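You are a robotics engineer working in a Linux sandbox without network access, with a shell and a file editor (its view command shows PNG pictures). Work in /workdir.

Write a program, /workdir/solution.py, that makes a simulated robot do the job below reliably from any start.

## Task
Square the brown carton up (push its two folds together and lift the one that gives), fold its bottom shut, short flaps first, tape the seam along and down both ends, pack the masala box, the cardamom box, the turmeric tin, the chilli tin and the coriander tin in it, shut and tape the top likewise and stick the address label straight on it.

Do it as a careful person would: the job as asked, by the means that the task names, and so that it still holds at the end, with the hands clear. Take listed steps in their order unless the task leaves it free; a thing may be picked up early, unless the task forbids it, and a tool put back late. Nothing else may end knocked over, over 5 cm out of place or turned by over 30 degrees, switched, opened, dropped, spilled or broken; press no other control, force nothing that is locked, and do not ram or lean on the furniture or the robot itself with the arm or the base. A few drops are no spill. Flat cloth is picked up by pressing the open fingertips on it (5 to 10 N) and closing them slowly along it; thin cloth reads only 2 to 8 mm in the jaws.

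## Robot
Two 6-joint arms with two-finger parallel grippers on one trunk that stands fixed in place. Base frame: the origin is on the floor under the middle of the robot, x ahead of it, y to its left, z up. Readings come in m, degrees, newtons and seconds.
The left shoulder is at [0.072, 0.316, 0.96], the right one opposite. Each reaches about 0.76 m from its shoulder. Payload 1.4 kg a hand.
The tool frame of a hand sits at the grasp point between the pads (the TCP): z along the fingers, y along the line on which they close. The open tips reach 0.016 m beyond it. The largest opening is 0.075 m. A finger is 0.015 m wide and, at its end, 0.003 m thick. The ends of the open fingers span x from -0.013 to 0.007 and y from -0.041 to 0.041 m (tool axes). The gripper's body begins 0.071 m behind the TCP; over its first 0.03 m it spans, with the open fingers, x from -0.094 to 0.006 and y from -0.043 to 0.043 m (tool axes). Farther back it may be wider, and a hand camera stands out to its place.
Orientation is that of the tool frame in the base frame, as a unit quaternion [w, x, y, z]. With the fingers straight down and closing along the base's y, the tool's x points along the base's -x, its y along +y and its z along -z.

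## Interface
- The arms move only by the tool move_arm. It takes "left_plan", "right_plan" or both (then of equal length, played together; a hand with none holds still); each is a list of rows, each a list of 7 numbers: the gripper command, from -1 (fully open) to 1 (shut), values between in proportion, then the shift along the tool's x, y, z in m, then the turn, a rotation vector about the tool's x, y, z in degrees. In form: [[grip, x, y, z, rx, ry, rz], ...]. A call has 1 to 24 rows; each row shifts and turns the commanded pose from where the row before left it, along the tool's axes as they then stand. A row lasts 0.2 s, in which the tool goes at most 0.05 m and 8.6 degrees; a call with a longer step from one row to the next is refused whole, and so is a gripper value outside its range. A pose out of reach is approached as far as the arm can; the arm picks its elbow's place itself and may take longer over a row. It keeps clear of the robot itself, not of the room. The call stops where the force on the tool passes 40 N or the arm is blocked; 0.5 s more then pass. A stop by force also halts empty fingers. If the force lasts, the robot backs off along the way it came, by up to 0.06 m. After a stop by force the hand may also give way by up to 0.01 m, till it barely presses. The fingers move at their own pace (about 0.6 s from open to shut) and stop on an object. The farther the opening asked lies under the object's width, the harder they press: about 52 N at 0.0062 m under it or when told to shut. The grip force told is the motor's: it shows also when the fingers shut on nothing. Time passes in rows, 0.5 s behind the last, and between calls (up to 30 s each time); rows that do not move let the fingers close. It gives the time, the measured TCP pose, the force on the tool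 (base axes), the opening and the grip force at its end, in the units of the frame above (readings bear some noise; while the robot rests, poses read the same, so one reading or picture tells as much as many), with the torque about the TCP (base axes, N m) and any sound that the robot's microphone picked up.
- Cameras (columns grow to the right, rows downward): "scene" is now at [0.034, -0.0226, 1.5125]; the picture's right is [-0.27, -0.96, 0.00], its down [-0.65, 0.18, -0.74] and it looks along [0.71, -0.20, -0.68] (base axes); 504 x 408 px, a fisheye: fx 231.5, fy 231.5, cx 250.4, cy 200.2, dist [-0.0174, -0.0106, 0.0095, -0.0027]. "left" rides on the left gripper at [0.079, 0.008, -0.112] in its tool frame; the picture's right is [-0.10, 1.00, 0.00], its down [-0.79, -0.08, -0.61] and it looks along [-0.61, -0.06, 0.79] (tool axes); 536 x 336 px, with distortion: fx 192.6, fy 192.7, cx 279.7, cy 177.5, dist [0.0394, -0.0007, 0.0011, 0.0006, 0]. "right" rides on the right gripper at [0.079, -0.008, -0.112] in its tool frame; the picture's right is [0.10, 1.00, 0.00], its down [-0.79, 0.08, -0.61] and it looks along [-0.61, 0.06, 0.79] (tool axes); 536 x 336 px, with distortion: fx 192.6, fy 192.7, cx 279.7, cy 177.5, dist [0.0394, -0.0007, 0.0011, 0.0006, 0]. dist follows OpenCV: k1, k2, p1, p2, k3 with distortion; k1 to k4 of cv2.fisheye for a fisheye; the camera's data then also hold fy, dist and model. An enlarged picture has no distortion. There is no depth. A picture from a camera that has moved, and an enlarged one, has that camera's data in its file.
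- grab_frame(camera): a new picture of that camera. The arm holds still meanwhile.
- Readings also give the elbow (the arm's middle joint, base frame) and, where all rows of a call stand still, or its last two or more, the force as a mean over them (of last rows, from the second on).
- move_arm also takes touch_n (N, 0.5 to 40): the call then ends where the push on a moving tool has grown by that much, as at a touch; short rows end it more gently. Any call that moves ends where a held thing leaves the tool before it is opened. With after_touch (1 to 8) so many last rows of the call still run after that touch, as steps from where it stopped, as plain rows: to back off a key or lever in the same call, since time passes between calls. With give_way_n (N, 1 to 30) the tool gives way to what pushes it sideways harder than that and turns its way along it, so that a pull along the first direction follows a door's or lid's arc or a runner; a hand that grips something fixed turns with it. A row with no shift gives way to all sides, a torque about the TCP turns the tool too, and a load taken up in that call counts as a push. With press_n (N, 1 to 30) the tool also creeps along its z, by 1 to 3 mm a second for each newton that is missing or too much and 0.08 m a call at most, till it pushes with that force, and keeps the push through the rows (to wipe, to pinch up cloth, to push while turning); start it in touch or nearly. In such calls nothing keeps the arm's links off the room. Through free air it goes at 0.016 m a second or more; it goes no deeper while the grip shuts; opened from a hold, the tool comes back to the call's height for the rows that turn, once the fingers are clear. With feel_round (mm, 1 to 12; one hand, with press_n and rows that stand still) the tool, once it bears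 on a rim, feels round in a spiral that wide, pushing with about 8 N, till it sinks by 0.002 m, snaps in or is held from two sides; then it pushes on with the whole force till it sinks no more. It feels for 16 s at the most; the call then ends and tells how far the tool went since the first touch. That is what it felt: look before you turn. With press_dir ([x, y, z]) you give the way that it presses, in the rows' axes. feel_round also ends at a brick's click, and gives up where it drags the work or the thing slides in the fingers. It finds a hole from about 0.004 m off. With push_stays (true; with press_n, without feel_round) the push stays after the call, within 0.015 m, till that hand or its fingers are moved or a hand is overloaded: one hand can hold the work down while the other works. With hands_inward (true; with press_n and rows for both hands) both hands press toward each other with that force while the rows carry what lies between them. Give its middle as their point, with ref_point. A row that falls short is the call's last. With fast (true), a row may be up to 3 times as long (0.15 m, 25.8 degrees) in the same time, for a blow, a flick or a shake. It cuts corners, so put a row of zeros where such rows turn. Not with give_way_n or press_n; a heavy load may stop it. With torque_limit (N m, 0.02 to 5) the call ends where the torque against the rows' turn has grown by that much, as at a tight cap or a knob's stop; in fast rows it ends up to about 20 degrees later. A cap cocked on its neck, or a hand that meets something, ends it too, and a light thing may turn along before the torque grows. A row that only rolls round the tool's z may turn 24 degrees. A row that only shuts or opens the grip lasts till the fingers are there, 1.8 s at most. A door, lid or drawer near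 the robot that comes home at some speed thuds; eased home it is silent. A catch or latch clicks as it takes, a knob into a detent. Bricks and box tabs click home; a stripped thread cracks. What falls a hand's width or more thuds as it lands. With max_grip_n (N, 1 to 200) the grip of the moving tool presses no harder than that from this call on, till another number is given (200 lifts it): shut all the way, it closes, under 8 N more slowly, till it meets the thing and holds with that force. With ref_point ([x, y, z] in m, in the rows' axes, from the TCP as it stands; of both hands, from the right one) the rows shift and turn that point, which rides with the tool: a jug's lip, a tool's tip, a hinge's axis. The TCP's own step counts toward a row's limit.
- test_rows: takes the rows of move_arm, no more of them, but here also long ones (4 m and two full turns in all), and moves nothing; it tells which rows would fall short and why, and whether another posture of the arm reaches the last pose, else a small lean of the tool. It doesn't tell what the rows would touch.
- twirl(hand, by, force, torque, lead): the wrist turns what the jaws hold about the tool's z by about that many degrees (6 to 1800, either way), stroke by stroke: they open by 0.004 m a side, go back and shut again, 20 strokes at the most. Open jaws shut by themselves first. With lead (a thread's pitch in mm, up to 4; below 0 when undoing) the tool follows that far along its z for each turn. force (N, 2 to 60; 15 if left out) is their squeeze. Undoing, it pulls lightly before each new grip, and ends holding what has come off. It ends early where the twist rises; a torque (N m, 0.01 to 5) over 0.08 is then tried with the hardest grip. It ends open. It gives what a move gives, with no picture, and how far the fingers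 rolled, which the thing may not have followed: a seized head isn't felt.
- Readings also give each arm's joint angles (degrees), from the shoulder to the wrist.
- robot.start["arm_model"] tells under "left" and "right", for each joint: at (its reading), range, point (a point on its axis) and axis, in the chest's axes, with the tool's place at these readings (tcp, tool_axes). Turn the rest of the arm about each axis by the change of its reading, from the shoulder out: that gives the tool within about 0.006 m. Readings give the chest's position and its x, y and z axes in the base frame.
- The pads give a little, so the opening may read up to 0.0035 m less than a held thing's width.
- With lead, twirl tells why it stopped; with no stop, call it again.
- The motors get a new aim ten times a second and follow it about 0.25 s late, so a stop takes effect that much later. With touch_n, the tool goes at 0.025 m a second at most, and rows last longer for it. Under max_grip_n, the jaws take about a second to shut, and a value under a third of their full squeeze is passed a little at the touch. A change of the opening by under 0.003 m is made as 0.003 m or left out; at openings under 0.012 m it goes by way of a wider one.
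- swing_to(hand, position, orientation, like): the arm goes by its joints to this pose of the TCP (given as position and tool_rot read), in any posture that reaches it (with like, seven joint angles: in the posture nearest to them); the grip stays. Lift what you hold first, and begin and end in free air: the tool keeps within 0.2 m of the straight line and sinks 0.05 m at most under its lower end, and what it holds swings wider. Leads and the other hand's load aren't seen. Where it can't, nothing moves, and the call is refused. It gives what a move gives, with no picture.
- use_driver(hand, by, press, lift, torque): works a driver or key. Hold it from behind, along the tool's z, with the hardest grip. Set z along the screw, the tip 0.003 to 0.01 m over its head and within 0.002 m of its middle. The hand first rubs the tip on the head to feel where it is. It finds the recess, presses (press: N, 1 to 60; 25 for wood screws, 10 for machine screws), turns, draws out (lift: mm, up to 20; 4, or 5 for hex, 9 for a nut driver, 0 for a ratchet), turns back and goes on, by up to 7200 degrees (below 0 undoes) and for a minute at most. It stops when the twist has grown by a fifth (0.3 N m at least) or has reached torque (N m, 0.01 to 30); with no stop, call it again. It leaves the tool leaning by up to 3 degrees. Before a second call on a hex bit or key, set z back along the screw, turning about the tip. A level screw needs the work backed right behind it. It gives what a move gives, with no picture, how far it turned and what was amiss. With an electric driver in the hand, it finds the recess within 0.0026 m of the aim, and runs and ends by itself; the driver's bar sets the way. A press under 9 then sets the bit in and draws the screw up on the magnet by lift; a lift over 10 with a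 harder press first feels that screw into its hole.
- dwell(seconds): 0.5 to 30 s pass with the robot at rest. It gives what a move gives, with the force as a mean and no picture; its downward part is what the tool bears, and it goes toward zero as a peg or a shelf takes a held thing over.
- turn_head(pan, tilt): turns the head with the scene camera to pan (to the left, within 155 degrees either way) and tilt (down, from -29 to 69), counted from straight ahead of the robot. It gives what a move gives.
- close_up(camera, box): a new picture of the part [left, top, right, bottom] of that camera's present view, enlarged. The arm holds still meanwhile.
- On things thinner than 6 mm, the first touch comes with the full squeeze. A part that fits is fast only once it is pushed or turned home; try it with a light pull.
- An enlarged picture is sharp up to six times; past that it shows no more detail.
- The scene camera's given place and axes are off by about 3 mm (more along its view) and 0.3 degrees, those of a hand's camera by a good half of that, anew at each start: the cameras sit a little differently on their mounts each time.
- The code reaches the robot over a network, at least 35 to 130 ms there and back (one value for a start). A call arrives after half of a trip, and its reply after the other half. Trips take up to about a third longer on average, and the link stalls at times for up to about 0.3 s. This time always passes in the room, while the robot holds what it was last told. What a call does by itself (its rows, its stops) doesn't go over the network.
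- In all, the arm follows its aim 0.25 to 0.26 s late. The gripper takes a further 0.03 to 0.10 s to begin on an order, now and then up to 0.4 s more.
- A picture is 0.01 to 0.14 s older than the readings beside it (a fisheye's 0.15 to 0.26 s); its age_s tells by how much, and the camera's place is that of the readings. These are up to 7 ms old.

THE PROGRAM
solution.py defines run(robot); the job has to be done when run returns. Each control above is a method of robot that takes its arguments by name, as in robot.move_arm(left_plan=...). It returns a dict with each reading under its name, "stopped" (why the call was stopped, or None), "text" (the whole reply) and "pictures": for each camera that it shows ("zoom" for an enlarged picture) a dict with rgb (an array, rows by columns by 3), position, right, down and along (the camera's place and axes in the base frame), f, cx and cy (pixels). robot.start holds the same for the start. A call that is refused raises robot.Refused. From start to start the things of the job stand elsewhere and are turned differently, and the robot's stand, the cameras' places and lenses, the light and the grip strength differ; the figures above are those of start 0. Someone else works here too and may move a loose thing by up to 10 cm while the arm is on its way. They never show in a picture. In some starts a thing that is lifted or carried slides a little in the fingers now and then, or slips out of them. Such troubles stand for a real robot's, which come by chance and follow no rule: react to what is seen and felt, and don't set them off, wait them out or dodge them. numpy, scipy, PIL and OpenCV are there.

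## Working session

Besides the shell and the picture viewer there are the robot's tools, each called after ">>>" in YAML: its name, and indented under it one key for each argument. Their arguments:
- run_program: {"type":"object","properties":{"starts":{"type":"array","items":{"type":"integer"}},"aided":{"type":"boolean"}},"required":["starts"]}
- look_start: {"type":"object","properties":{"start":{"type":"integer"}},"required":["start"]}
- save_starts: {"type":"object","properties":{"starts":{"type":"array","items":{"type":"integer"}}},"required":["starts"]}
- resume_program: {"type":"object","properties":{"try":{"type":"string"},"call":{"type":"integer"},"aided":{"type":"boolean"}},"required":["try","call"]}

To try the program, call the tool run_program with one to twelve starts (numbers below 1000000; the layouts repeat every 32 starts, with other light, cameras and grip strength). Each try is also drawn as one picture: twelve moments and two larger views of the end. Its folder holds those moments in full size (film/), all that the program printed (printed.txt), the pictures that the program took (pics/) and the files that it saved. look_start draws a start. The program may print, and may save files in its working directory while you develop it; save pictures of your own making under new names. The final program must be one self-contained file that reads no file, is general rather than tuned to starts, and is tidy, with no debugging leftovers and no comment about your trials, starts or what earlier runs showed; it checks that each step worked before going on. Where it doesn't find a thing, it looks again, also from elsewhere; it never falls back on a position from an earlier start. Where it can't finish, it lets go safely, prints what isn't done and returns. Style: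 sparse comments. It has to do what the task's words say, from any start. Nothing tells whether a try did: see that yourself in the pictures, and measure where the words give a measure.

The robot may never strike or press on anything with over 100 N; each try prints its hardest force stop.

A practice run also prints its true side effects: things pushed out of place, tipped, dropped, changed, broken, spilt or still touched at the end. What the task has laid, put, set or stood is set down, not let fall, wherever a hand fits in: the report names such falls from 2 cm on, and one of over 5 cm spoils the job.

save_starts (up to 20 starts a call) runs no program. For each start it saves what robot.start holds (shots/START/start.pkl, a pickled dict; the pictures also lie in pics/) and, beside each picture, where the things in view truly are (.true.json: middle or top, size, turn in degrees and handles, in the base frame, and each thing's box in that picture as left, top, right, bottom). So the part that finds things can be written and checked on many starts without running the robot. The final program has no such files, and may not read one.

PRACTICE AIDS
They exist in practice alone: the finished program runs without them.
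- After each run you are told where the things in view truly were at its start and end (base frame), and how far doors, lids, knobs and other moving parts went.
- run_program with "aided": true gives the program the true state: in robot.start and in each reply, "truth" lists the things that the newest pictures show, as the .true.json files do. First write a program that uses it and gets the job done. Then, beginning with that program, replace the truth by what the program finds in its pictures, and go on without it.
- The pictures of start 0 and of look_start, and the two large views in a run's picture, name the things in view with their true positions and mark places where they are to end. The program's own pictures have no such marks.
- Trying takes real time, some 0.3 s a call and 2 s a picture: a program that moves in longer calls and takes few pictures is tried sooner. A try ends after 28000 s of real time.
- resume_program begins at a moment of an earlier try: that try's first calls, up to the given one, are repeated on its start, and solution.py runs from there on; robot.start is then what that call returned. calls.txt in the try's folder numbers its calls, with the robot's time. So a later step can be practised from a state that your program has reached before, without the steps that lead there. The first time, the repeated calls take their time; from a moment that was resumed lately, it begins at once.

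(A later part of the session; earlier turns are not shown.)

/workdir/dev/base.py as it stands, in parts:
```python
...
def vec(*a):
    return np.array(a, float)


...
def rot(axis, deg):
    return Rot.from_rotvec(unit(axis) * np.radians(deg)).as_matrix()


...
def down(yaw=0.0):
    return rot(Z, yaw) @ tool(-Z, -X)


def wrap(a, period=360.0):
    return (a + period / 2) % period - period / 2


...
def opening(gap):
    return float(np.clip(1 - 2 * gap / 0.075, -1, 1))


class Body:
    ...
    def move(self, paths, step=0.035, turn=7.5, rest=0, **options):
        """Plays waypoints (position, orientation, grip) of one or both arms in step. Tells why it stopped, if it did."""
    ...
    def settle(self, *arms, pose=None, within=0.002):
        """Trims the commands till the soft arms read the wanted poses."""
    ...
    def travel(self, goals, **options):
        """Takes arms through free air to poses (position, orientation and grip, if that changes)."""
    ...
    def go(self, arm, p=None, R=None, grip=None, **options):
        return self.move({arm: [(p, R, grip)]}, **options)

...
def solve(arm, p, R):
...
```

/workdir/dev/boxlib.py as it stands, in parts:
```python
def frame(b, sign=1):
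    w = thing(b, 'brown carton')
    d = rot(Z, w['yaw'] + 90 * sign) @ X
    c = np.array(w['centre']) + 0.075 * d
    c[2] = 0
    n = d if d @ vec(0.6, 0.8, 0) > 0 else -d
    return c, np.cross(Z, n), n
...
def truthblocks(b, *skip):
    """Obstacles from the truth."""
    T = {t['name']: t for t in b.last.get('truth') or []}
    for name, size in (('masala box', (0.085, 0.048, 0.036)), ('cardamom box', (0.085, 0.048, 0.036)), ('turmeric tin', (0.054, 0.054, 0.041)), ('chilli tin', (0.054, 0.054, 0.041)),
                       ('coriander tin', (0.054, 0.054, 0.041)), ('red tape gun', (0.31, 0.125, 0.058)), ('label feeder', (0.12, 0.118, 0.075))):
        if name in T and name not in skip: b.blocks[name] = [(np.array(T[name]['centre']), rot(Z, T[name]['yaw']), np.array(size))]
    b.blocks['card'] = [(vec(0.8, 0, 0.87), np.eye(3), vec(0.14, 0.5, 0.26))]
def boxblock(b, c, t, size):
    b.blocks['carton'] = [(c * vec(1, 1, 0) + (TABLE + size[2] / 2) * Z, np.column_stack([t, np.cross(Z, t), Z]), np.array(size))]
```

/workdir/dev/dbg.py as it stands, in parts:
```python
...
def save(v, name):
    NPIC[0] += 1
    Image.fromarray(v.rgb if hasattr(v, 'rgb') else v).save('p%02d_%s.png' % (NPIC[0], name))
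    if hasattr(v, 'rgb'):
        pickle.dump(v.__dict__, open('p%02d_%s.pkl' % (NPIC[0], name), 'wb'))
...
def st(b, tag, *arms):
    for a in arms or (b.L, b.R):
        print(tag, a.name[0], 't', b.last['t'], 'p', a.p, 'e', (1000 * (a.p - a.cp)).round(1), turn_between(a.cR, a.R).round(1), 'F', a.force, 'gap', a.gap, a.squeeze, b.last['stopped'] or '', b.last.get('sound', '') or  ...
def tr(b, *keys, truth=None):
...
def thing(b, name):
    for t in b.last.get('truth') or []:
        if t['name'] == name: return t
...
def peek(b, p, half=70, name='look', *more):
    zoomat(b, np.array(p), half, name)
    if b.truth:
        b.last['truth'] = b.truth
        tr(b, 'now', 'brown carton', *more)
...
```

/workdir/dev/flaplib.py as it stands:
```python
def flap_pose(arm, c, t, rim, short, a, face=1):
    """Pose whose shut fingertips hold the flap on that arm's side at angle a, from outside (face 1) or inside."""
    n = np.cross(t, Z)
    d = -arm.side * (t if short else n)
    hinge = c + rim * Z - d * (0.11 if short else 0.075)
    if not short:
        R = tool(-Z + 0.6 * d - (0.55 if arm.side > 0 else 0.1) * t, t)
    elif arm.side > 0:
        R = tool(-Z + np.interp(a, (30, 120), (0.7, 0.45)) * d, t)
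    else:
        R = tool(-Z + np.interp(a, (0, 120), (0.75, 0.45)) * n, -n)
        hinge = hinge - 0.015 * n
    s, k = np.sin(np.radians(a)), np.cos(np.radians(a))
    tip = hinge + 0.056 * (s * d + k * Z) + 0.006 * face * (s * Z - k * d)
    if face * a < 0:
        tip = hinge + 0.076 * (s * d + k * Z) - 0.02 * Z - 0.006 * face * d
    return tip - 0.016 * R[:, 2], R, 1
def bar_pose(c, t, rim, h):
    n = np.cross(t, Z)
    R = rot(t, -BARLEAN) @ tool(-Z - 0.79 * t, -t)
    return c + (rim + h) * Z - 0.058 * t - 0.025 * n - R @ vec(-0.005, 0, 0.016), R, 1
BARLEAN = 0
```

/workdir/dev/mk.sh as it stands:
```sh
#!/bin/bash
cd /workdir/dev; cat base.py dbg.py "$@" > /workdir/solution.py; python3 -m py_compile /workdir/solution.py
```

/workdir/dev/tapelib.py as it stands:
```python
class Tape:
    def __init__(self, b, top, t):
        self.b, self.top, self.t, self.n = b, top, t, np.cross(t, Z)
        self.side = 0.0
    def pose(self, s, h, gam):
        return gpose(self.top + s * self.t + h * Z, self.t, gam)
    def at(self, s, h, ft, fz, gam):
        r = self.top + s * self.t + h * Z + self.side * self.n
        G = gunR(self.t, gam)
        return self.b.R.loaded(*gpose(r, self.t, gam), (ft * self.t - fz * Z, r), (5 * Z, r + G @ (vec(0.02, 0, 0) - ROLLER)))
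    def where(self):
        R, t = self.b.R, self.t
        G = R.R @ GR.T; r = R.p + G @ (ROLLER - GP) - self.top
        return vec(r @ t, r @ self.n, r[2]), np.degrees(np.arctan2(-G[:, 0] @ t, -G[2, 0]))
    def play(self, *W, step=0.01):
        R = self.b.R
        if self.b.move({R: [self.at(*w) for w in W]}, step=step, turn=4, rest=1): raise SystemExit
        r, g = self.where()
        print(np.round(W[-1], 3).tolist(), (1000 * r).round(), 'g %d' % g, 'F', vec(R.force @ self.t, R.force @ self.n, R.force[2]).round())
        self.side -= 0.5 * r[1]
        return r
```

```bash
cd /workdir/dev; tail -3 ../runs/048_start28/calls.txt; sed -i 's/^BARLEAN = 0/BARLEAN = 5/; s/- 0.058 \* t - 0.025 \* n/- 0.058 * t - 0.028 * n/' flaplib.py; cat >> flaplib.py <<'EOF'
def sweep(b, arms, c, t, rim, short, angles, face=1, **kw):
    A = np.concatenate([np.linspace(u, v, 2 + int(abs(v - u) / 15))[1:] for u, v in zip(angles, angles[1:])])
    return b.move({k: [flap_pose(k, c, t, rim, short, a, face) for a in A] for k in arms}, step=0.016, **kw)
def reach_flaps(b, arms, c, t, rim, short, a, face=1):
    goal = {k: flap_pose(k, c, t, rim, short, a, face) for k in arms}
    b.travel({k: (p * vec(1, 1, 0) + (rim + 0.115) * Z, R, 1) for k, (p, R, _) in goal.items()}); b.settle(*arms, within=0.004)
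    b.move({k: [w] for k, w in goal.items()}, step=0.02)
def upframe(b):
    w = thing(b, 'brown carton'); d = rot(Z, w['yaw'] - 90) @ X
    return (np.array(w['centre']) + 0.0765 * d) * vec(1, 1, 0), np.cross(Z, d), d
EOF
cat > e24.py <<'EOF'
def run(robot):
    b = Body(robot); L, R = b.L, b.R
    P = vec(0.44, 0.02, 0.85); rim = 0.841
    peek(b, P, 110); truthblocks(b); c, t, n = upframe(b); print(c, t); boxblock(b, c, t, (0.225, 0.155, 0.18))
    goods = {x['name']: x for x in b.last['truth'] if x['name'].endswith(('tin', 'box'))}; print(goods)
    for short in (0, 1):
        reach_flaps(b, (L, R), c, t, rim, short, 22, -1)
        sweep(b, (L, R), c, t, rim, short, (22, -88), -1, rest=1); st(b, 'spread'); tr(b, 'now', 'brown carton')
        sweep(b, (L, R), c, t, rim, short, (-88, -20), -1)
        b.move({k: [(k.cp + 0.04 * Z,)] for k in (L, R)}); tr(b, 'now', 'brown carton')
    boxblock(b, c, t, (0.33, 0.26, 0.165))
    b.travel({R: (vec(0.33, -0.33, 0.98), down(), 1)})
    b.travel({L: (vec(0.33, 0.33, 0.98), down(), -1)})
    peek(b, P, 70); c, t, n = upframe(b)
    b.memo.update(goods=goods); b.go(L)
    for name, s, nn, pitch in (('masala box', -0.058, -0.034, 22), ('cardamom box', -0.058, 0.034, 22), ('turmeric tin', 0.075, -0.034, 3), ('chilli tin', 0.075, 0.034, 3)):
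        g = goods[name]; p = np.array(g['centre'])
        out = np.degrees(np.arctan2(p[1] - 0.3, p[0] - 0.06))
        yaw = out + (wrap(g['yaw'] - out, 180) if 'box' in name else 0)
        Rg = rot(Z, yaw) @ rot(Y, -pitch) @ down(); p[2] = 0.768
        print(name, yaw, solve(L, p, Rg)[1], solve(L, p + 0.05 * Z, Rg)[1])
        b.travel({L: (p + 0.05 * Z, Rg, -1)}); b.settle(L); save(b.frame('left'), 'over')
        b.go(L, p, step=0.012); b.go(L, grip=1, max_grip_n=25); st(b, name, L); del b.blocks[name]
        L.load = np.array([[x, 0, 0.008, 0.028] for x in (-0.02, 0.02)])
        b.go(L, p + 0.05 * Z, step=0.02)
        Rp = rot(t, -6 * np.sign(nn)) @ rot(Z, np.degrees(np.arctan2(-t[1], -t[0]))) @ rot(Y, -pitch) @ down()
        q = c + s * t + nn * n + 0.777 * Z
        b.travel({L: (q + 0.175 * Z + 0.01 * t, rot(n, -max(0, 14 - pitch) - 6) @ Rp)}); b.go(L, q + 0.11 * Z, Rp, step=0.02); b.settle(L); save(b.frame('left'), 'in')
        b.go(L, q + 0.015 * Z, step=0.015); st(b, 'low', L); b.go(L, q, step=0.006, rest=1); st(b, 'set', L); tr(b, name, 'brown carton', 'now')
        b.go(L, grip=opening(L.gap + 0.012)); L.load = np.zeros((0, 4))
        b.move({L: [(q + 0.11 * Z,), (q + 0.175 * Z + 0.01 * t, rot(n, -max(0, 14 - pitch) - 6) @ Rp)]}, step=0.025); tr(b, name, 'brown carton', 'now')
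    b.travel({L: (vec(0.33, 0.33, 0.98), down(), -1)}); peek(b, P, 60); b.go(L)
EOF
./mk.sh boxlib.py gunlib.py tapelib.py flaplib.py e24.py
```

```text
201 394.6 s move_arm
202 394.6 s close_up
203 395.6 s move_arm
```

>>> resume_program:
  try: "048_start28"
  call: 203
  aided: true

```text
start 28: the program ran to its end; ended at 540 s after 83 calls; force stops 0; side effects: none; picture: runs/049_start28/film.png
truly, at the start (base frame, m): brown carton middle [0.415, 0.075, 0.742], turned -90.0 degrees; masala box middle [0.49, 0.444, 0.758], turned -144.0 degrees; brown carton inside top [0.37, 0.075, 0.818], turned -90.0 degrees; cardamom box middle [0.553, 0.277, 0.758], turned 27.0 degrees; turmeric tin middle [0.27, 0.364, 0.76], turned -55.0 degrees; chilli tin middle [0.374, 0.37, 0.76], turned 18.0 degrees; coriander tin middle [0.624, 0.187, 0.76], turned -115.0 degrees; address label middle [0.405, -0.43, 0.815], turned -90.0 degrees; label feeder middle [0.431, -0.43, 0.777], turned -90.0 degrees; red tape gun middle [0.438, -0.281, 0.769], turned 2.0 degrees; brown carton left bottom flap middle [0.33, 0.11, 0.748], turned to 0.0 degrees (shut 90.0, open 0.0); brown carton left wall middle [0.415, 0.11, 0.748], turned to 2.0 degrees (shut 90.0, open 0.0); brown carton front bottom flap middle [0.326, 0.075, 0.742], turned to 0.0 degrees (shut 90.0, open 0.0); brown carton left top flap middle [0.5, 0.11, 0.748], turned to 0.0 degrees (shut 90.0, open 0.0); brown carton right bottom flap middle [0.33, -0.11, 0.744], turned to -0.0 degrees (shut 90.0, open 0.0); brown carton front top flap middle [0.504, 0.075, 0.742], turned to 0.0 degrees (shut 90.0, open 0.0)
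truly, at the end (base frame, m): brown carton middle [0.416, -0.029, 0.792], turned 152.0 degrees; masala box middle [0.478, -0.026, 0.765], turned 155.0 degrees; brown carton inside top [0.453, 0.039, 0.748], turned 152.0 degrees; cardamom box middle [0.507, 0.038, 0.765], turned -30.0 degrees; turmeric tin middle [0.33, 0.427, 0.76], turned -58.0 degrees; chilli tin middle [0.388, 0.104, 0.768], turned -21.0 degrees; coriander tin middle [0.624, 0.187, 0.76], turned -115.0 degrees; address label middle [0.405, -0.43, 0.815], turned -90.0 degrees; red tape gun middle [0.375, -0.224, 0.769], turned -42.0 degrees; label feeder middle [0.431, -0.43, 0.777], turned -90.0 degrees; brown carton right top flap middle [0.334, 0.101, 0.872], turned to -29.5 degrees (shut 90.0, open 0.0); brown carton back top flap middle [0.492, 0.126, 0.876], turned to -29.3 degrees (shut 90.0, open 0.0); brown carton right wall middle [0.351, 0.093, 0.792], turned to 87.4 degrees (shut 90.0, open 0.0); brown carton front top flap middle [0.409, -0.043, 0.878], turned to -24.3 degrees (shut 90.0, open 0.0); brown carton back wall middle [0.483, 0.11, 0.792], turned to 92.6 degrees (shut 90.0, open 0.0); brown carton right bottom flap middle [0.385, 0.077, 0.746], turned to 89.9 degrees (shut 90.0, open 0.0)
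truly, parts that move: brown carton left bottom flap turns from 90 (shut) to 0 (open) degrees: 0 at the start, 0 to 90.6 on the way, 89.9 at the end; brown carton left wall turns from 90 (shut) to 0 (open) degrees: 2 at the start, 2 to 87.4 on the way, 87.4 at the end; brown carton front bottom flap turns from 90 (shut) to 0 (open) degrees: 0 at the start, 0 to 90.2 on the way, 90.2 at the end; brown carton left top flap turns from 90 (shut) to 0 (open) degrees: 0 at the start, -87.6 to 0.5 on the way, -43.5 at the end; brown carton right bottom flap turns from 90 (shut) to 0 (open) degrees: -0 at the start, -0 to 90 on the way, 89.9 at the end; brown carton front top flap turns from 90 (shut) to 0 (open) degrees: 0 at the start, -53.1 to 0.8 on the way, -24.3 at the end; brown carton back bottom flap turns from 90 (shut) to 0 (open) degrees: 90.3 at the start, 90.2 to 90.3 on the way, 90.2 at the end; brown carton back wall turns from 90 (shut) to 0 (open) degrees: 92.6 at the start, 92.6 to 92.6 on the way, 92.6 at the end
0; ftf=-24; lbf=90; ltf=-44; lw=87; masala box [0.468, -0.034, 0.765] yaw 149.0 tilt 0; rtf=-29
cardamom box 27.0 58.16443138557849 49.87984022775979
cardamom box l t 470.6 p [0.5541 0.2778 0.768 ] e [1.1 0.8 0. ] [-0.1  0.  -0.1] F [-2.55  0.35  1.52] gap 0.0469 21.0  
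low l t 480.6 p [0.5034 0.0243 0.7949] e [-1.3  2.3  2.9] [-0.   1.1  0. ] F [-0.3  0.4  0.8] gap 0.0469 21.0  
set l t 482.0 p [0.5045 0.0238 0.7799] e [-0.2  1.8  2.9] [0. 1. 0.] F [-0.8 -0.3  1.6] gap 0.0469 21.3  
   truth: bbf=90; brown carton [0.404, -0.038, 0.792] yaw 149.0 tilt 90; btf=-29; bw=93; cardamom box [0.502, 0.03, 0.768] yaw -31.0 tilt 5; fbf=90; lbf=90; ltf=-43; lw=87; rbf=90
   truth: bbf=90; brown carton [0.408, -0.033, 0.792] yaw 149.0 tilt 90; btf=-29; bw=93; cardamom box [0.504, 0.033, 0.765] yaw -31.0 tilt 0; ftf=-24; lbf=90; ltf=-44; lw=87; rtf=-29
turmeric tin 16.94922423382144 35.70257034301786 39.592652343760975
turmeric tin l t 496.7 p [0.2665 0.3648 0.7669] e [-3.5  0.8 -1.1] [0.6 0.7 0.6] F [-0.41 -0.26  0.59] gap 0.0 14.9  
low l t 506.6 p [0.3526 0.0411 0.7943] e [-3.3  6.3  2.3] [-0.7  0.7  0.1] F [-1.  -0.3  2. ] gap 0.0 15.2  
set l t 508.0 p [0.3441 0.0454 0.7821] e [-11.8  10.6   5.1] [-0.3  2.9 -0.3] F [-4.9  1.1  6.5] gap 0.0 15.5  
   truth: bbf=90; brown carton [0.408, -0.033, 0.792] yaw 149.0 tilt 90; bw=93; fbf=90; ftf=-24; lbf=90; rbf=90; rtf=-35; rw=87; turmeric tin [0.33, 0.427, 0.76] yaw -58.0 tilt 0
   truth: bbf=90; brown carton [0.408, -0.033, 0.792] yaw 149.0 tilt 90; btf=-29; bw=93; fbf=90; ftf=-24; rbf=90; rtf=-29; rw=87; turmeric tin [0.33, 0.427, 0.76] yaw -58.0 tilt 0
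chilli tin 12.567442753540655 56.947891634567746 47.07151288376271
chilli tin l t 520.6 p [0.3765 0.3722 0.7688] e [2.5 2.2 0.8] [-0.1 -0.4  0.3] F [-0.65 -0.08  1.39] gap 0.0528 22.3  
low l t 530.8 p [0.3914 0.0937 0.7924] e [-0.6  1.2  0.4] [-0.2  0.9 -0.2] F [-1.1  0.2  0.5] gap 0.0528 22.1  
set l t 532.2 p [0.3884 0.0962 0.7835] e [-3.6  3.7  6.5] [-0.2  1.6 -0.2] F [-0.4 -2.1 14.5] gap 0.0528 22.2  
   truth: bbf=90; brown carton [0.407, -0.032, 0.792] yaw 149.0 tilt 90; btf=-29; bw=93; chilli tin [0.385, 0.102, 0.775] yaw -26.0 tilt 7; fbf=90; lbf=90; rbf=90; rtf=-31; rw=87
   truth: bbf=90; brown carton [0.416, -0.029, 0.792] yaw 152.0 tilt 90; btf=-29; bw=93; chilli tin [0.388, 0.104, 0.768] yaw -21.0 tilt 0; fbf=90; ftf=-24; rbf=90; rtf=-30; rw=87
   truth: brown carton [0.416, -0.029, 0.792] yaw 152.0 tilt 90; btf=-29; bw=93; ftf=-24; rbf=90; rtf=-30; rw=87
```

```bash
cd /workdir; ls; ls dev; wc -l dev/*.py; cat dev/base.py
```

```text
__pycache__
dev
mont.py
pics
runs
shots
solution.py
start0
base.py
boxlib.py
calib0.py
dbg.py
e1.py
e10.py
e11.py
e12.py
e13.py
e14.py
e15.py
e16.py
e17.py
e18.py
e19.py
e2.py
e20.py
e21.py
e22.py
e23.py
e24.py
e3.py
e4.py
e5.py
e6.py
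e7.py
e8.py
e9.py
flaplib.py
gunlib.py
kin.py
lay.py
mk.sh
off.py
ov.py
t1.py
t10.py
t2.py
t3.py
t4.py
t5.py
t6.py
t7.py
t8.py
t9.py
tapelib.py
  341 dev/base.py
   34 dev/boxlib.py
   27 dev/calib0.py
   79 dev/dbg.py
   34 dev/e1.py
   45 dev/e10.py
   15 dev/e11.py
   19 dev/e12.py
   28 dev/e13.py
   26 dev/e14.py
   20 dev/e15.py
   16 dev/e16.py
   16 dev/e17.py
   21 dev/e18.py
   39 dev/e19.py
   22 dev/e2.py
   46 dev/e20.py
   30 dev/e21.py
   32 dev/e22.py
   26 dev/e23.py
   32 dev/e24.py
   22 dev/e3.py
   16 dev/e4.py
   34 dev/e5.py
   19 dev/e6.py
   31 dev/e7.py
   13 dev/e8.py
   22 dev/e9.py
   32 dev/flaplib.py
   23 dev/gunlib.py
   25 dev/kin.py
   27 dev/lay.py
   10 dev/off.py
   16 dev/ov.py
    4 dev/t1.py
   19 dev/t10.py
   22 dev/t2.py
   27 dev/t3.py
   25 dev/t4.py
   14 dev/t5.py
   20 dev/t6.py
   21 dev/t7.py
   15 dev/t8.py
   16 dev/t9.py
   21 dev/tapelib.py
 1442 total
from functools import lru_cache

import numpy as np
import cv2
from scipy.spatial.transform import Rotation as Rot
from scipy.optimize import least_squares

TABLE = 0.74
X, Y, Z = np.eye(3)
SWEEP = np.array([1.0, 1.0, 0.8, 0.5, 0.5, 0.3])
STIFFNESS = np.array([350.0, 350.0, 350.0, 10.0, 11.0, 10.0])


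def vec(*a):
    return np.array(a, float)


def unit(v):
    v = np.asarray(v, float)
    return v / np.linalg.norm(v)


def rot(axis, deg):
    return Rot.from_rotvec(unit(axis) * np.radians(deg)).as_matrix()


def turn_between(Ra, Rb):
    return Rot.from_matrix(Ra.T @ Rb).as_rotvec(degrees=True)


def tool(z, x):
    """Tool frame with the fingers along z and the camera on the side of x."""
    z = unit(z)
    x = unit(np.asarray(x, float) - z * np.dot(x, z))
    return np.column_stack([x, np.cross(z, x), z])


def down(yaw=0.0):
    return rot(Z, yaw) @ tool(-Z, -X)


def wrap(a, period=360.0):
    return (a + period / 2) % period - period / 2


class Chain:
    def __init__(self, model, chest):
        used = [0, 1, 3, 4, 5, 6]
        self.at = np.radians(np.array(model['at'])[used])
        self.limits = np.radians(np.array(model['range'])[used])
        self.points = np.array(model['point'])[used] + chest
        self.axes = np.array([unit(a) for a in np.array(model['axis'])[used]])
        self.cross = [np.cross(np.eye(3), a) for a in self.axes]
        self.tcp = np.array(model['tcp']) + chest
        self.R = Rot.from_matrix(np.array(model['tool_axes']).T).as_matrix()

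    def fk(self, q):
        R, t, P, A = np.eye(3), np.zeros(3), [], []
        for i in range(6):
            P.append(R @ self.points[i] + t)
            A.append(R @ self.axes[i])
            a, K = q[i] - self.at[i], self.cross[i]
            r = np.eye(3) + np.sin(a) * K + (1 - np.cos(a)) * K @ K
            t = t + R @ (self.points[i] - r @ self.points[i])
            R = R @ r
        return R @ self.tcp + t, R @ self.R, np.array(P), np.array(A)

    def many(self, Q):
        """Tool positions, orientations and joint points for rows of joint angles."""
        R, t, P = np.tile(np.eye(3), (len(Q), 1, 1)), np.zeros((len(Q), 3)), []
        for i in range(6):
            P.append(R @ self.points[i] + t)
            a, K = (Q[:, i] - self.at[i])[:, None, None], self.cross[i]
            R = R @ (np.eye(3) + np.sin(a) * K + (1 - np.cos(a)) * (K @ K))
            t = P[-1] - R @ self.points[i]
        return R @ self.tcp + t, R @ self.R, P

    def ik(self, p, R, q, steps=40):
        """Joint angles nearest to q, and their margin to the limits in degrees (below 0: out of reach)."""
        q = np.array(q, float)
        for _ in range(steps):
            pc, Rc, P, A = self.fk(q)
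            e = np.r_[p - pc, 0.2 * Rot.from_matrix(R @ Rc.T).as_rotvec()]
            if np.linalg.norm(e) < 2e-4:
                return q, np.degrees(np.minimum(q - self.limits[:, 0], self.limits[:, 1] - q).min())
            J = np.vstack([np.cross(A, pc - P).T, 0.2 * A.T])
            d = J.T @ np.linalg.solve(J @ J.T + 1e-4 * np.eye(6), e)
            q = q + d * min(1.0, 0.4 / np.abs(d).max())
        return q, -99.0


class Arm:
    def __init__(self, name, start):
        self.name = name
        self.side = 1 if name == 'left' else -1
        self.chain = Chain(start['arm_model'][name], np.array(start['chest position']))
        self.load = np.zeros((0, 4))
        self.read(start)
        self.resync()
        self.grip = 1.0 if self.squeeze > 5 else opening(self.gap)

    def read(self, r):
        n = self.name
        w, x, y, z = r[n + '_tool_rot']
        self.p = np.array(r[n + '_position'])
        self.R = Rot.from_quat([x, y, z, w]).as_matrix()
        self.q = np.radians(np.array(r[n + '_joint angles'])[[0, 1, 3, 4, 5, 6]])
        self.force = np.array(r.get(n + '_mean force', r[n + '_contact_force']))
        self.torque = np.array(r[n + '_wrist_torque'])
        self.gap = r[n + '_finger_gap']
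        self.squeeze = r[n + '_gripper_force']

    def resync(self):
        self.cp, self.cR = self.sent = self.p, self.R
        self.trim, self.twist = np.zeros(3), np.eye(3)

    def balls(self, Q, gap):
        """Centres and radii of balls that cover arm, hand and load, for rows of joint angles."""
        p, R, P = self.chain.many(np.atleast_2d(Q))
        hand = np.vstack([hand_spheres(gap), self.load])
        joints = (p + R @ vec(-0.044, 0, -0.185), P[3], P[2], P[1])
        links = [np.linspace(a, b, n, axis=1) for a, b, n in zip(joints, joints[1:], (3, 7, 7))]
        centres = np.concatenate([p[:, None] + hand[:, :3] @ R.transpose(0, 2, 1)] + links, axis=1)
        return centres, np.r_[hand[:, 3], np.full(17, 0.038)]

    def loaded(self, p, R, *pushes):
        """The command under which the soft arm rests at p, R while it exerts each (force, at point)."""
        q, _ = self.chain.ik(p, R, self.q)
        _, _, P, A = self.chain.fk(q)
        tau = sum(np.cross(A, at - P) @ force for force, at in pushes)
        return self.chain.fk(q + tau / STIFFNESS)[:2]


def opening(gap):
    return float(np.clip(1 - 2 * gap / 0.075, -1, 1))


class Body:
    def __init__(self, robot):
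        self.robot = robot
        self.L, self.R = Arm('left', robot.start), Arm('right', robot.start)
        self.last = robot.start
        self.heard = []
        self.blocks = {'table': [(vec(0.7, 0, TABLE - 0.1), np.eye(3), vec(1.0, 2.0, 0.2))],
                       'trunk': [(vec(0.0, 0, 1.1), np.eye(3), vec(0.14, 0.12, 1.0))]}
        self.dice = np.random.default_rng(0)

    def take(self, r):
        if 'left_position' in r:
            self.L.read(r)
            self.R.read(r)
            self.last = r
            self.heard += str(r.get('heard', '')).split(', ')
        return r

    def move(self, paths, step=0.035, turn=7.5, rest=0, **options):
        """Plays waypoints (position, orientation, grip) of one or both arms in step. Tells why it stopped, if it did."""
        rows = {a: [] for a in paths}
        wanted = {a: (a.cp, a.cR, a.grip) for a in paths}
        now = {a: (*a.sent, a.grip) for a in paths}
        for k in range(max(len(w) for w in paths.values())):
            goal = {}
            for a, way in paths.items():
                w = list(way[min(k, len(way) - 1)]) + [None, None]
                p, R, g = wanted[a] = tuple(wanted[a][i] if w[i] is None else w[i] for i in range(3))
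                goal[a] = (p + a.trim, a.twist @ R, g)
            n = max(1, *(int(np.ceil(max(np.linalg.norm(goal[a][0] - now[a][0]) / step,
                                         np.linalg.norm(turn_between(now[a][1], goal[a][1])) / turn) - 1e-6))
                         for a in paths))
            for a in paths:
                (p0, R0, _), (p1, R1, g) = now[a], goal[a]
                d = turn_between(R0, R1) / n
                for i in range(n):
                    Ri = R0 @ Rot.from_rotvec(d * i, degrees=True).as_matrix()
                    rows[a].append([float(v) for v in (g, *(Ri.T @ (p1 - p0) / n), *d)])
            now = goal
        for a in paths:
            rows[a] += [[float(now[a][2])] + [0.0] * 6] * rest
        total = len(next(iter(rows.values())))
        size = int(np.ceil(total / np.ceil(total / 24)))
        for i in range(0, total, size):
            r = self.take(self.robot.move_arm(**{a.name + '_plan': rows[a][i:i + size] for a in paths}, **options))
            why = r['stopped'] or next((k for k in r if 'out of reach' in k), None)
            if why:
                for a in paths:
                    a.resync()
                    a.grip = rows[a][i][0]
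                return why
        for a in paths:
            a.cp, a.cR, a.grip = np.array(wanted[a][0]), np.array(wanted[a][1]), wanted[a][2]
            a.sent = now[a][:2]
        return None

    def settle(self, *arms, pose=None, within=0.002):
        """Trims the commands till the soft arms read the wanted poses."""
        for _ in range(3):
            off = {a: pose or (a.cp, a.cR) for a in arms}
            off = {a: (p, R) for a, (p, R) in off.items()
                   if np.linalg.norm(p - a.p) > within or np.linalg.norm(turn_between(a.R, R)) > 1.2}
            if not off:
                return
            for a, (p, R) in off.items():
                a.trim = a.trim + p - a.p
                a.twist = a.twist @ R @ a.R.T
            self.move({a: [(None,)] for a in off}, rest=1)

    def other(self, arm):
        return self.R if arm is self.L else self.L

    def room(self, arm, Q, gap, beside=None, ignore=()):
        """How far the arm stays from the things and from the other arm, for rows of joint angles."""
        c, r = arm.balls(Q, gap)
        blocks = [k for name, ks in self.blocks.items() if name not in ignore for k in ks]
        least = np.min([(outside(c, *k) - r).min(1) for k in blocks], axis=0)
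        other = self.other(arm)
        c2, r2 = other.balls(other.q if beside is None else beside, other.gap)
        d = (c ** 2).sum(2)[:, :, None] + (c2 ** 2).sum(2)[:, None] - 2 * c @ c2.transpose(0, 2, 1)
        return np.minimum(least, (np.sqrt(np.maximum(d, 0)) - r[:, None] - r2).min((1, 2)))

    def route(self, arm, goal, gap, wide=0.028):
        """Joint corners of a short way to the goal that keeps off everything known."""
        ends = np.array([arm.q, goal])
        tight = self.room(arm, ends, gap) - 0.004
        tips = arm.chain.many(ends)[0]

        def lack(way):
            Q = np.vstack([np.linspace(a, b, 2 + int(np.abs(b - a).max() / 0.07)) for a, b in zip(way, way[1:])])
            near = np.linalg.norm(arm.chain.many(Q)[0][:, None] - tips, axis=2)
            return (np.minimum(wide, (tight + 0.2 * near).min(1)) - self.room(arm, Q, gap)).max()

        def cost(way):
            return 400 * max(lack(way), 0) + sum(np.linalg.norm((b - a) * SWEEP) for a, b in zip(way, way[1:]))

        if lack(ends) <= 0:
            return ends
        low, high = (arm.chain.limits + vec(0.12, -0.12)).T
        lifts = [np.radians([0, -a, -e, 0, 0, 0]) for a in (0, 10, 25) for e in (0, 15, 30)]
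        ways = [np.array([ends[0], *np.clip(ends + d, low, high), ends[1]]) for d in lifts]
        best, way = min(((cost(w), w) for w in ways), key=lambda cw: cw[0])
        for k in range(400):
            if k >= 40 and k % 20 == 0 and lack(way) <= 0.001:
                break
            trial = way.copy()
            moved = self.dice.choice([[1, 0], [0, 1], [1, 1]])[:, None] * self.dice.normal(0, self.dice.choice([0.05, 0.15, 0.4]), 6)
            trial[1:3] = np.clip(trial[1:3] + moved, low, high)
            c = cost(trial)
            if c < best:
                best, way = c, trial
        return way

    def travel(self, goals, **options):
        """Takes arms through free air to poses (position, orientation and grip, if that changes)."""
        for a, (p, R, *grip) in goals.items():
            q, margin = solve(a, p, R)
            gap = max(a.gap, 0.0375 * (1 - grip[0])) if grip else a.gap
            way = self.route(a, q, gap)
            Q = np.vstack([np.linspace(u, v, 2 + int(np.abs(v - u).max() / 0.17))[1:] for u, v in zip(way, way[1:])])
            a.trim, a.twist = np.zeros(3), np.eye(3)
            poses = list(zip(*a.chain.many(Q)[:2]))[:-1] + [(p, R)]
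            why = self.move({a: [(*w, *grip) for w in poses]}, **{'step': 0.045, 'turn': 8.4, **options})
            if why:
                return why

    def go(self, arm, p=None, R=None, grip=None, **options):
        return self.move({arm: [(p, R, grip)]}, **options)

    def head(self, pan, tilt):
        self.take(self.robot.turn_head(pan=pan, tilt=tilt))

    def frame(self, camera):
        return View(self.robot.grab_frame(camera=camera)['pictures'][camera])


def solve(arm, p, R):
    heading = -arm.side * np.arctan2(p[1] - 0.3 * arm.side, p[0] - 0.06)
    best = (None, -1e9)
    for j4, j6 in ((30, 0), (30, 80), (30, -80), (-20, 0)):
        q, m = arm.chain.ik(p, R, np.r_[heading, np.radians([35, 80, j4, 90, j6])])
        if m > best[1]:
            best = (q, m)
        if m > 0:
            break
    return best


class View:
    def __init__(self, pic):
        self.rgb = np.asarray(pic['rgb'])
        self.o = np.array(pic['position'], float)
        self.R = Rot.from_matrix(np.column_stack([pic['right'], pic['down'], pic['along']])).as_matrix()
        self.K = np.array([[pic['f'], 0, pic['cx']], [0, pic.get('fy', pic['f']), pic['cy']], [0, 0, 1.0]])
        self.fisheye = pic.get('model') == 'fisheye'
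        self.dist = np.array(pic.get('dist', np.zeros(5)), float)

    def project(self, points):
        c = (np.asarray(points, float) - self.o) @ self.R
        flat = c.reshape(-1, 3)
        k = self.dist
        if self.fisheye:
            r = np.hypot(flat[:, 0], flat[:, 1]) + 1e-12
            t = np.arctan2(r, flat[:, 2])
            s = t * (1 + k[0] * t ** 2 + k[1] * t ** 4 + k[2] * t ** 6 + k[3] * t ** 8) / r
            u, v = flat[:, 0] * s, flat[:, 1] * s
        else:
            x, y = (flat[:, :2] / np.maximum(flat[:, 2:], 1e-3)).T
            r2 = np.minimum(x * x + y * y, 9.0)
            s = 1 + k[0] * r2 + k[1] * r2 ** 2
            u = x * s + 2 * k[2] * x * y + k[3] * (r2 + 2 * x * x)
            v = y * s + k[2] * (r2 + 2 * y * y) + 2 * k[3] * x * y
        uv = np.stack([u * self.K[0, 0] + self.K[0, 2], v * self.K[1, 1] + self.K[1, 2]], -1)
        return uv.reshape(c.shape[:-1] + (2,))

    def rays(self, uv):
        uv = np.asarray(uv, float)
        undo = cv2.fisheye.undistortPoints if self.fisheye else cv2.undistortPoints
        n = undo(uv.reshape(-1, 1, 2), self.K, self.dist).reshape(-1, 2)
        return (np.c_[n, np.ones(len(n))] @ self.R.T).reshape(uv.shape[:-1] + (3,))

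    def on_plane(self, uv, z):
        d = self.rays(uv)
        return self.o + d * (z - self.o[2]) / d[..., 2:]


@lru_cache(64)
def hand_spheres(gap):
    """Rows of x, y, z, radius in the tool frame."""
    s = []
    for z, thick in ((0.013, 0.003), (0.004, 0.006), (-0.008, 0.009), (-0.022, 0.013), (-0.038, 0.019), (-0.055, 0.026)):
        r, back = thick / 2, -0.005 - 1.26 * (0.015 - z)
        for x in np.linspace(0.006 - r, back + r, 2 + int(-back / 0.015)):
            s += [(x, side * (gap / 2 + r), z, r) for side in (-1, 1)]
    s += [(x, y, -0.083, 0.012) for x in np.linspace(-0.085, -0.006, 6) for y in np.linspace(-0.035, 0.035, 5)]
    s += [(-0.044, 0, z, 0.032) for z in (-0.115, -0.14, -0.165)]
    s += [(0.08, 0, -0.125, 0.019), (0.055, 0, -0.13, 0.013), (0.03, 0, -0.13, 0.013), (0.005, 0, -0.13, 0.013)]
    return np.array(s)


def outside(points, middle, axes, size):
    """Signed distance of points from a block."""
    d = np.abs((points - middle) @ axes) - np.asarray(size) / 2
    return np.linalg.norm(np.maximum(d, 0), axis=-1) + np.minimum(d.max(-1), 0)
```

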